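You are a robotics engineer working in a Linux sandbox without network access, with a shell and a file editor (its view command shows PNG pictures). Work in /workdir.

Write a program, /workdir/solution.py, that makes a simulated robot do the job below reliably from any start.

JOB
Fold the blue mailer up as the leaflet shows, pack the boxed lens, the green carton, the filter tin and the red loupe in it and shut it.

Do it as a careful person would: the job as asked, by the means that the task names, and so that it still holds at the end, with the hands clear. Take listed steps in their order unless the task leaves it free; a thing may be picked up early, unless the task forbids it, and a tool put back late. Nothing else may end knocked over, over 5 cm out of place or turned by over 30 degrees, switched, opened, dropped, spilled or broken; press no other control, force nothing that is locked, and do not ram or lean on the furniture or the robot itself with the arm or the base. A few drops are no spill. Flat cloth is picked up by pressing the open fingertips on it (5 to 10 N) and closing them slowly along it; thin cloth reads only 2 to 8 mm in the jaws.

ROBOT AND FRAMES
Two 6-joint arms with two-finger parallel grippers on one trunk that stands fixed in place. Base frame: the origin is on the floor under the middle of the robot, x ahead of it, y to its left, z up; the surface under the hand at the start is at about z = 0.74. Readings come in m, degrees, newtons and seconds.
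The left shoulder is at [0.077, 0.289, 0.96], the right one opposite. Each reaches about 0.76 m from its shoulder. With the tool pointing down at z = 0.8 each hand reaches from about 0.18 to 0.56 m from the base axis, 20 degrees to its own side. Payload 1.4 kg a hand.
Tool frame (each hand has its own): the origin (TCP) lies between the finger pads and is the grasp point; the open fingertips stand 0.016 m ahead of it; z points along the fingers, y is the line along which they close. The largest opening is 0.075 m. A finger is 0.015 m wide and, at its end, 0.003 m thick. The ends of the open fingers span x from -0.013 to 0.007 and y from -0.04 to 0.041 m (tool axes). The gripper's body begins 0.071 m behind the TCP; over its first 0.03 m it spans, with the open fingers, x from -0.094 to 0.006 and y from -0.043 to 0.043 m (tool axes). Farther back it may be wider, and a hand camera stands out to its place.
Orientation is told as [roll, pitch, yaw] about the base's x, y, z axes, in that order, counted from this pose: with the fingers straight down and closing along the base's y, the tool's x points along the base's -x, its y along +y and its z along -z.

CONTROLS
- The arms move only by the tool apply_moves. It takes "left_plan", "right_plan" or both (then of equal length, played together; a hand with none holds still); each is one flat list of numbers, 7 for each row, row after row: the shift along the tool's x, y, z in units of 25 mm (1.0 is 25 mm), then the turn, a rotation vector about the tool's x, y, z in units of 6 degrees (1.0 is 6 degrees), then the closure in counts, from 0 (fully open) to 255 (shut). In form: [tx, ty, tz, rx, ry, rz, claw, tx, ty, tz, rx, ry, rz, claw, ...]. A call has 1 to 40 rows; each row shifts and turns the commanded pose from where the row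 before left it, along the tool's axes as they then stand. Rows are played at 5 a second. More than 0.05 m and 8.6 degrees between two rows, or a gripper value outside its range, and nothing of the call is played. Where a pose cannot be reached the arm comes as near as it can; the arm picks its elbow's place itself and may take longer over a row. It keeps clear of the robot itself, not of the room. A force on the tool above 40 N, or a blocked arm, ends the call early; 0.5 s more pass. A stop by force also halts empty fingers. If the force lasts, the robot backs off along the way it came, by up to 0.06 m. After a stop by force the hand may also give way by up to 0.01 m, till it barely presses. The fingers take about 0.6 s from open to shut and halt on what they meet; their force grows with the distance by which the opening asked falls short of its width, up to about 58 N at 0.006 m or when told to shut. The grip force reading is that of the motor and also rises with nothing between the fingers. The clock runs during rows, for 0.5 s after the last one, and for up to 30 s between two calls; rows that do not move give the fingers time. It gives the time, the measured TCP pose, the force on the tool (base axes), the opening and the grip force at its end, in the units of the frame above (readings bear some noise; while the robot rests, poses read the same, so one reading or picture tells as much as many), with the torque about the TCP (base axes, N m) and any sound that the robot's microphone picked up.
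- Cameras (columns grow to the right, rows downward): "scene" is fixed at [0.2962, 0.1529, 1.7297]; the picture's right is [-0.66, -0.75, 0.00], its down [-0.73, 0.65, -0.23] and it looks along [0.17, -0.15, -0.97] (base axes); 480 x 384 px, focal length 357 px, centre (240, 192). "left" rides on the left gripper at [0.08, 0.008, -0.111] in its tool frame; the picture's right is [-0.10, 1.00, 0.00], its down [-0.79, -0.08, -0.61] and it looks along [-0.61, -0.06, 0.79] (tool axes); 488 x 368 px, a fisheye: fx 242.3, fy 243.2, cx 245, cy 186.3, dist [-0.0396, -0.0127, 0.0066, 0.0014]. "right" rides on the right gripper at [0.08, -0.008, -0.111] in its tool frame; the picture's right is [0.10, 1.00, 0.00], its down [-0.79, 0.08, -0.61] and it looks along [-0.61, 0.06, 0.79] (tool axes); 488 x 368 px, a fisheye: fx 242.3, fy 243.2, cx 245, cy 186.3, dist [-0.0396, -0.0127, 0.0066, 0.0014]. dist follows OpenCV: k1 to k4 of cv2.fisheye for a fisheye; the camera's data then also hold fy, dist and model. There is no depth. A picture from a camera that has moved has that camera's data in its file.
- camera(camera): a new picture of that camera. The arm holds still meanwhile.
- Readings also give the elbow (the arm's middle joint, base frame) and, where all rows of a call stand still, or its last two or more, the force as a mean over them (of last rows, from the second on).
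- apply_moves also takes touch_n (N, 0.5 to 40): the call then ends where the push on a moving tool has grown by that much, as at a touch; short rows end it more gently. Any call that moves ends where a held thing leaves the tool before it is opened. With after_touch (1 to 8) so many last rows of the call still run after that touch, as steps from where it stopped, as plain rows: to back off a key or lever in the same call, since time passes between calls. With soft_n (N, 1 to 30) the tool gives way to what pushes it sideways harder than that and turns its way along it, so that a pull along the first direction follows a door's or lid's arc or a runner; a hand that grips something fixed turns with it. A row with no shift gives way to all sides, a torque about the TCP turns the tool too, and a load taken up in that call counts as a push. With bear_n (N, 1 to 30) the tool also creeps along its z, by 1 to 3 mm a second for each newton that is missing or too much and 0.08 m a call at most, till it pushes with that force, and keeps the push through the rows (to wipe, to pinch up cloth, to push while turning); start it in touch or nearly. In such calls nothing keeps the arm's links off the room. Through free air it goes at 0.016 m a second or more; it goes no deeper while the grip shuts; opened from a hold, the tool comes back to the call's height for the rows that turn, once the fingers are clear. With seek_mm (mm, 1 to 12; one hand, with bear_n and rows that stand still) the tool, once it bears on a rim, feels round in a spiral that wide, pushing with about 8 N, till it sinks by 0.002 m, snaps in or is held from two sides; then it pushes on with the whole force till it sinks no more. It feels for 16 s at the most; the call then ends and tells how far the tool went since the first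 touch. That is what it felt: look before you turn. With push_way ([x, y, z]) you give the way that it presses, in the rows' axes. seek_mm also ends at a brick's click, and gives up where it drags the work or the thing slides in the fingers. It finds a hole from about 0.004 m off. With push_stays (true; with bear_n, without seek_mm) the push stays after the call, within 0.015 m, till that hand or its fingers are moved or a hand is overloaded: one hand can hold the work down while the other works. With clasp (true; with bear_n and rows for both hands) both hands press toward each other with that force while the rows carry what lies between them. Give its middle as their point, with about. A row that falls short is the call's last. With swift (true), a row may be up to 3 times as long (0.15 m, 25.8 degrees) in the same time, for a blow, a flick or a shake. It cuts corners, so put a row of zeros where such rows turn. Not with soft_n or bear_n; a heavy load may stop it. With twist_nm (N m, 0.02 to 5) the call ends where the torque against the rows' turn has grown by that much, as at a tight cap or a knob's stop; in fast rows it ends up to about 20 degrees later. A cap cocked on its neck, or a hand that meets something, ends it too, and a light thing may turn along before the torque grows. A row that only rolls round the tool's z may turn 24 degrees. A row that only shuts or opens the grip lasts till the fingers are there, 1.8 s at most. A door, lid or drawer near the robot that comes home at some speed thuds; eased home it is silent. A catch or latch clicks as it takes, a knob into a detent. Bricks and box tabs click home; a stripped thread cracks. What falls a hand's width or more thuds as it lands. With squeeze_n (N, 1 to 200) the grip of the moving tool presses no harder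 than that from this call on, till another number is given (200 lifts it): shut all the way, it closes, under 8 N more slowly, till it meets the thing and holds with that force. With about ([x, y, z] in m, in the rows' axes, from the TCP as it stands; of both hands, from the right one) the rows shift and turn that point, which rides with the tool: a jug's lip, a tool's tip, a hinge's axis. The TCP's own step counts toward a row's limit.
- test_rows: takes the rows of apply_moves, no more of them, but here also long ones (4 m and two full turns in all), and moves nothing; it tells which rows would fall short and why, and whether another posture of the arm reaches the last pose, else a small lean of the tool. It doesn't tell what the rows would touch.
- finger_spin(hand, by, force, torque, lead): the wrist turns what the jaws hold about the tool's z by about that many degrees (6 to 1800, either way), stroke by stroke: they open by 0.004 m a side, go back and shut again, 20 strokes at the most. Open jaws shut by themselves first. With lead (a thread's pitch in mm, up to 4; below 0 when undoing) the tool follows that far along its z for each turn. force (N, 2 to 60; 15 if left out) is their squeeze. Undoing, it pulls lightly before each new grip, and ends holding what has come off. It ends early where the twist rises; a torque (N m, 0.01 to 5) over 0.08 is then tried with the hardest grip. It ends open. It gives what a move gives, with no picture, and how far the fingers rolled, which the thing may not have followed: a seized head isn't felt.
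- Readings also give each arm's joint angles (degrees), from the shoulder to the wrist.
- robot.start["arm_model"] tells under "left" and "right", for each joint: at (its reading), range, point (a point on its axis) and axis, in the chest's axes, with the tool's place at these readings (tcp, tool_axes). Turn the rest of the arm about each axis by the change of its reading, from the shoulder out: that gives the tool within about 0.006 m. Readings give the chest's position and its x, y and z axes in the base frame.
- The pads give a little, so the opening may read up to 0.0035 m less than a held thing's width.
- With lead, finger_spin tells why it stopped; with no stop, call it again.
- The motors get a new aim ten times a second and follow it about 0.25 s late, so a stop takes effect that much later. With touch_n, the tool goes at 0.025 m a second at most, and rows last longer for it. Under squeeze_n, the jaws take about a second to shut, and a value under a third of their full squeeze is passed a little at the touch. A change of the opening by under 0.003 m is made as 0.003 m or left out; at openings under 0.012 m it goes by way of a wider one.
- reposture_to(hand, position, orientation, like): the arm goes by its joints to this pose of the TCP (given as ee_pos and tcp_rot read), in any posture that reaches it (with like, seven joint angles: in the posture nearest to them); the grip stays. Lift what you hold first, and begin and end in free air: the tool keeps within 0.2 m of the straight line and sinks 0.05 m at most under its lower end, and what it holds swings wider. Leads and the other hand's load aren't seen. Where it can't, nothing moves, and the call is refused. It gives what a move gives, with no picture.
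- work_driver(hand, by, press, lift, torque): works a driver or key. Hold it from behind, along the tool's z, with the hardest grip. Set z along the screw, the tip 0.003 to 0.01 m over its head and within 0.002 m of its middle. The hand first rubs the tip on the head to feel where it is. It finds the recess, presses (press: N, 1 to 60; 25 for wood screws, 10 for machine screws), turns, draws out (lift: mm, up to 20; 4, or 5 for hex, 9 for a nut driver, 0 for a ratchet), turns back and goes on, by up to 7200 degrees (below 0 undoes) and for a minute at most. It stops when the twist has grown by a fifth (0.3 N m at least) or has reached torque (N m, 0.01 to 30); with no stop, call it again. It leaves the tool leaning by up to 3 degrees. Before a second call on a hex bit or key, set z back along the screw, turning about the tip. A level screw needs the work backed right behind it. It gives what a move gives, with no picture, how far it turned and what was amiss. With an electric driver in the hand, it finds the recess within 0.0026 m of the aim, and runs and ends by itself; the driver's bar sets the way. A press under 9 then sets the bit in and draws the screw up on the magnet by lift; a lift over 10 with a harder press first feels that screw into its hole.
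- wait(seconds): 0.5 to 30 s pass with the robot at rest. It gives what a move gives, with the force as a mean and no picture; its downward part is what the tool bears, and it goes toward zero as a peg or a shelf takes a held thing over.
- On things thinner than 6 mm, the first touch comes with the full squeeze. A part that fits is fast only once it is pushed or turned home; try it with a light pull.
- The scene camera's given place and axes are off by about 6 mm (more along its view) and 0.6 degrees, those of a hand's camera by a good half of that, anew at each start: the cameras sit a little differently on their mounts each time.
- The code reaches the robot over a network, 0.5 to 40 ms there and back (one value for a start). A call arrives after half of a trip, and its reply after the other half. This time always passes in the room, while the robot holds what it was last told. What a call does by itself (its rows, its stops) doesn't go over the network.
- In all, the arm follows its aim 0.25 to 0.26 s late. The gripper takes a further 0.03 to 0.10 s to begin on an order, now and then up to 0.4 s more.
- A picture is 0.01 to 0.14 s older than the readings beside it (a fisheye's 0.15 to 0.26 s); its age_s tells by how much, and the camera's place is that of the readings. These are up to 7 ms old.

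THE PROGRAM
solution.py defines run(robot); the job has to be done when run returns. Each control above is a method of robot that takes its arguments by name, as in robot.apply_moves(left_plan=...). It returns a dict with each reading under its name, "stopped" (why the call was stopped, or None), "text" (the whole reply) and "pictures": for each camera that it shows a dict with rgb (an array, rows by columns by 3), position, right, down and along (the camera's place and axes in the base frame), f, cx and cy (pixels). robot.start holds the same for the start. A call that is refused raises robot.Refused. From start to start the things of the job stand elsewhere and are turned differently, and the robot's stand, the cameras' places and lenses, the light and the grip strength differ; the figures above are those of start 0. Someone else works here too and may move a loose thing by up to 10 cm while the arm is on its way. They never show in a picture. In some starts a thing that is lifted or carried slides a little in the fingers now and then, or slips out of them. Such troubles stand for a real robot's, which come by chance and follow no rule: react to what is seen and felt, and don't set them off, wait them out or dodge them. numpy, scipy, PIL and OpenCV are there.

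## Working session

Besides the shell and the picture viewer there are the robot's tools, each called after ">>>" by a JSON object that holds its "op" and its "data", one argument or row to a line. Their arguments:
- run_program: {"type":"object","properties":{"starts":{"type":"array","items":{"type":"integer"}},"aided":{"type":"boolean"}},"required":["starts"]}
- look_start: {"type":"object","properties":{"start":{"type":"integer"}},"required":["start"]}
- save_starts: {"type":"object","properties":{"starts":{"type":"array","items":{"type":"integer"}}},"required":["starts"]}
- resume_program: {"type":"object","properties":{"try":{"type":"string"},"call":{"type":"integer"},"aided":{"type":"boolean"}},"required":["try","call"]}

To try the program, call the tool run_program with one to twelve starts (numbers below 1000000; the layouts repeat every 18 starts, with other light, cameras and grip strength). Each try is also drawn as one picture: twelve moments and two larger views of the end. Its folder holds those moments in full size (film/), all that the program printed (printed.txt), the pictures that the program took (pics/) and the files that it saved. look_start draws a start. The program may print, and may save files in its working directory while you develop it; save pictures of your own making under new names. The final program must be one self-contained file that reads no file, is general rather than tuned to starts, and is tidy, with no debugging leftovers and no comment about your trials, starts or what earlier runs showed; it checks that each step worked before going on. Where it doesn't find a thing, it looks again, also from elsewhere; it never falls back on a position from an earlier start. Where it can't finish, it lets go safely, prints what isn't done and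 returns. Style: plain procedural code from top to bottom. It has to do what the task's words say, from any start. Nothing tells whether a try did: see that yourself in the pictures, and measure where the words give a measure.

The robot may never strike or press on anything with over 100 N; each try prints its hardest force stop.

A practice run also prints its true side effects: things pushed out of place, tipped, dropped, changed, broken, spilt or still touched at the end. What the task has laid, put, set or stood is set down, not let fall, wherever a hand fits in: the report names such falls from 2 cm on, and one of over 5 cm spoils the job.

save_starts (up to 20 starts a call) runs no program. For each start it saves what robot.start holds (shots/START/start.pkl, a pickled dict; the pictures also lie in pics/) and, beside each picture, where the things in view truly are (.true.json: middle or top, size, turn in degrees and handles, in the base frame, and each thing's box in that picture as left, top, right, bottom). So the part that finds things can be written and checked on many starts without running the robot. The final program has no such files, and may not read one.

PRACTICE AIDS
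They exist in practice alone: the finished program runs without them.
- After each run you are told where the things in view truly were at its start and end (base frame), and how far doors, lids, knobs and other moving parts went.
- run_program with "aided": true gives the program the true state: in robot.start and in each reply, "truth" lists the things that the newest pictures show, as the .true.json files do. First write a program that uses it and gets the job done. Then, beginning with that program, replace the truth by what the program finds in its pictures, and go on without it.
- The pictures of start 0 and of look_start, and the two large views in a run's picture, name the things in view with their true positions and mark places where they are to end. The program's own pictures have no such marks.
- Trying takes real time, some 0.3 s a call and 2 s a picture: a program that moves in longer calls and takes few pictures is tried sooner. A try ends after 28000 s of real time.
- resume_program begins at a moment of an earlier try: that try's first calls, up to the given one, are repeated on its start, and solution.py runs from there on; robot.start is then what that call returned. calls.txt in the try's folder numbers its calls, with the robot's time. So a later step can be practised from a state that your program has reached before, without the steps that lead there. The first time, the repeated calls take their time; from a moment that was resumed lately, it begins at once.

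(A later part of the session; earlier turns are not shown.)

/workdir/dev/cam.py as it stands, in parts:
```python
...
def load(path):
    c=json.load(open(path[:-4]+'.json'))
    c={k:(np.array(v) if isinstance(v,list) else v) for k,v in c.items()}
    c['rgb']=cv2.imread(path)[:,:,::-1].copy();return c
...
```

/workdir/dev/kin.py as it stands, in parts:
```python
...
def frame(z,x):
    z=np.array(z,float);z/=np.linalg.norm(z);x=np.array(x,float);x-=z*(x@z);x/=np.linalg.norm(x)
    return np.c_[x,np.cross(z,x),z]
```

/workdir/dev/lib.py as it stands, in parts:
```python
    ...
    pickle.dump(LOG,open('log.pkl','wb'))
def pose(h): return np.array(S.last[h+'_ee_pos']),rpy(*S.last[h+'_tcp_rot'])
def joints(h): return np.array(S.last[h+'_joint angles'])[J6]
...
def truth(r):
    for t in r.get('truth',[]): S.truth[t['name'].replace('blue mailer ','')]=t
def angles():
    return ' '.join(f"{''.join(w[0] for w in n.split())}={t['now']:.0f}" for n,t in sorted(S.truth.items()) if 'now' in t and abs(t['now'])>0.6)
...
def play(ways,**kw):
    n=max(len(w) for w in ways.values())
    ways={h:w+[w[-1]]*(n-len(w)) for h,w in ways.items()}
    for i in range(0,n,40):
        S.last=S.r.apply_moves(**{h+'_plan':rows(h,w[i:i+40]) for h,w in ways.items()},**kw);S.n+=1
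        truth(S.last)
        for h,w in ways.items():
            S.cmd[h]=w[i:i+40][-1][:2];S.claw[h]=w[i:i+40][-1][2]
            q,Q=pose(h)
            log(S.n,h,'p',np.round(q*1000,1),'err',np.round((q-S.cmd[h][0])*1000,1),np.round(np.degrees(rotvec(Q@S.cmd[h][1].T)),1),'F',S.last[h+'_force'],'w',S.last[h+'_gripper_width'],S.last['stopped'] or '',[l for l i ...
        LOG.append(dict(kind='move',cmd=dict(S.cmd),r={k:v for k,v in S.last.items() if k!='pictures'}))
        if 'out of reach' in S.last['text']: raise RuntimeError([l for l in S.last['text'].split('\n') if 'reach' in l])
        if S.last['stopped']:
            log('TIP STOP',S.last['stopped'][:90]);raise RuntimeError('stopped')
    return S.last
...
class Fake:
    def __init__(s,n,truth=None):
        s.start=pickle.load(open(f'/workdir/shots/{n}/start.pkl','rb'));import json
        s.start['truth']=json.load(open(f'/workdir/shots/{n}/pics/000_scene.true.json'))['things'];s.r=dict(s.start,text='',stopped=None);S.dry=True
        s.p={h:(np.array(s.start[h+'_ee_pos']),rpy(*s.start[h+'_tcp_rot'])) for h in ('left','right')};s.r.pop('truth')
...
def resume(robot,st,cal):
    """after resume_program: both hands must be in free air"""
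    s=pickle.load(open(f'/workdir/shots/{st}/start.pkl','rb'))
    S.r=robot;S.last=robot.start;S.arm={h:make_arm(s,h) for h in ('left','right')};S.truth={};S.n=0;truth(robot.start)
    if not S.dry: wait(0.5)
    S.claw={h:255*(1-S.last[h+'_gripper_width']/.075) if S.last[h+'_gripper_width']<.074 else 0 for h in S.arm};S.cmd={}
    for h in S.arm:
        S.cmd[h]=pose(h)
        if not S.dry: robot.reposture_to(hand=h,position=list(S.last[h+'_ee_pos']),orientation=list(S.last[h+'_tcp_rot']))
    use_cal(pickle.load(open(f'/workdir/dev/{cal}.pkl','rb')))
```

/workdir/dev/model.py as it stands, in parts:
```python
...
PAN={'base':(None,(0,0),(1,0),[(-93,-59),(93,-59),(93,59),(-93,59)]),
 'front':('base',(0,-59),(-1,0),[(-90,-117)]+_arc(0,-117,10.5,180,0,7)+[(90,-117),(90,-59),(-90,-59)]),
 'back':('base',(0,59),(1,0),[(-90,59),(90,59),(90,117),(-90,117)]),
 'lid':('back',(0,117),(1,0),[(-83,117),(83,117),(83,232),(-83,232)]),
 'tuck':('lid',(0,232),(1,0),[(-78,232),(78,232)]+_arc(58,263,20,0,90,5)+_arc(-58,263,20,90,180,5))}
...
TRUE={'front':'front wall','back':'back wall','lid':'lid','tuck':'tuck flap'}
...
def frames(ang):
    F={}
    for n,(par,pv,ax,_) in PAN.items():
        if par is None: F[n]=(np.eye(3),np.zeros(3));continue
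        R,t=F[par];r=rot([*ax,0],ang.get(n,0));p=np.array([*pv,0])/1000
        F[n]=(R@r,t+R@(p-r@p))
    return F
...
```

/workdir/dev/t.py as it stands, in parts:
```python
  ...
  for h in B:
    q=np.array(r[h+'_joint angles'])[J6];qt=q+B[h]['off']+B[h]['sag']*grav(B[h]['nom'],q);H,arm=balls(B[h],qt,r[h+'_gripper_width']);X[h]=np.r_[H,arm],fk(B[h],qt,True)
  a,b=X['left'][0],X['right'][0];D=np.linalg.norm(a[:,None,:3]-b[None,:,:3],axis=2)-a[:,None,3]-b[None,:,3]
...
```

View /workdir/runs/033_start4/film.png

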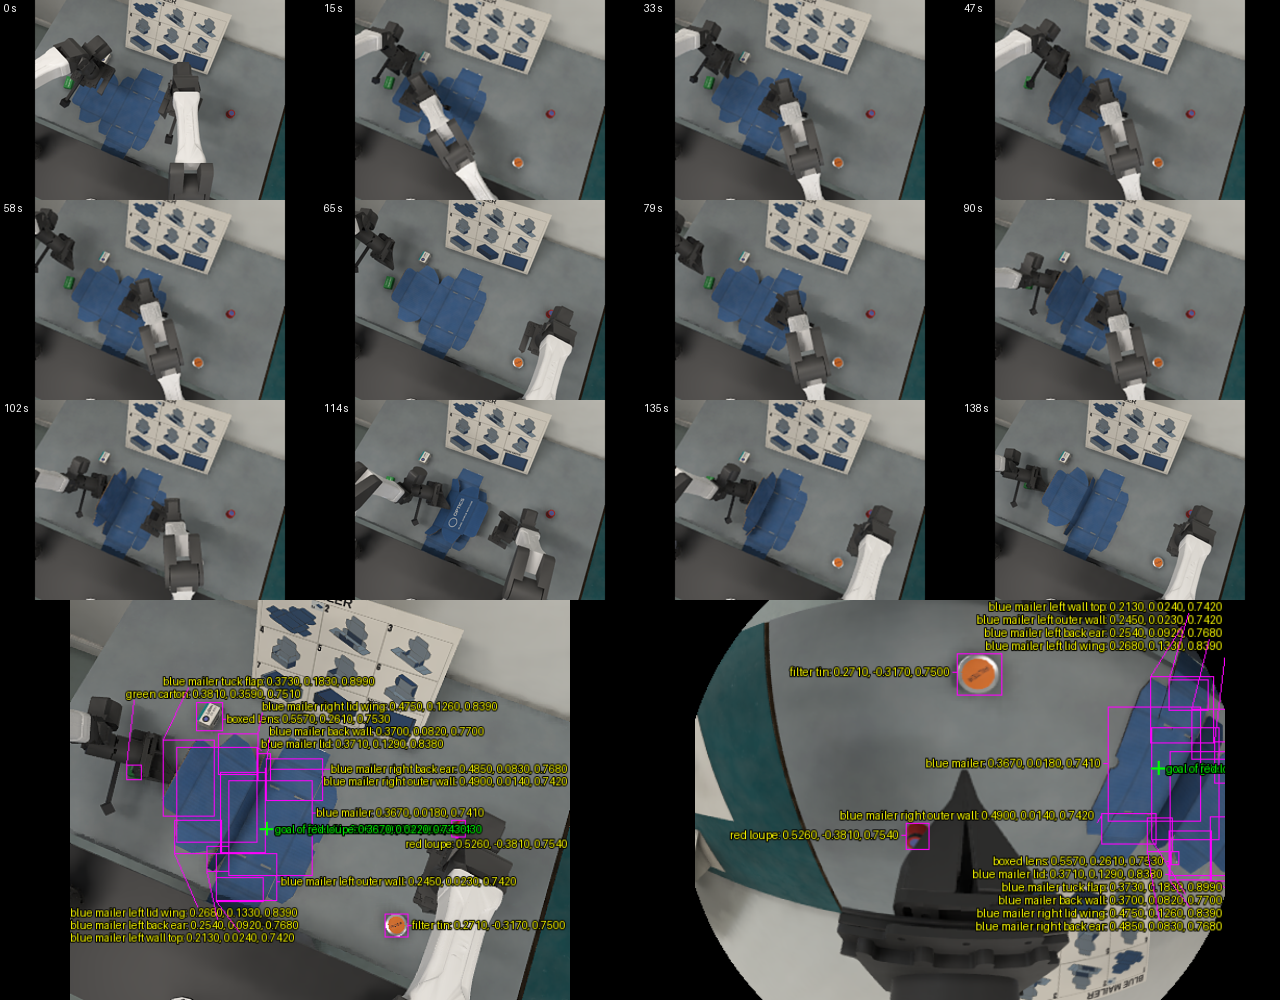

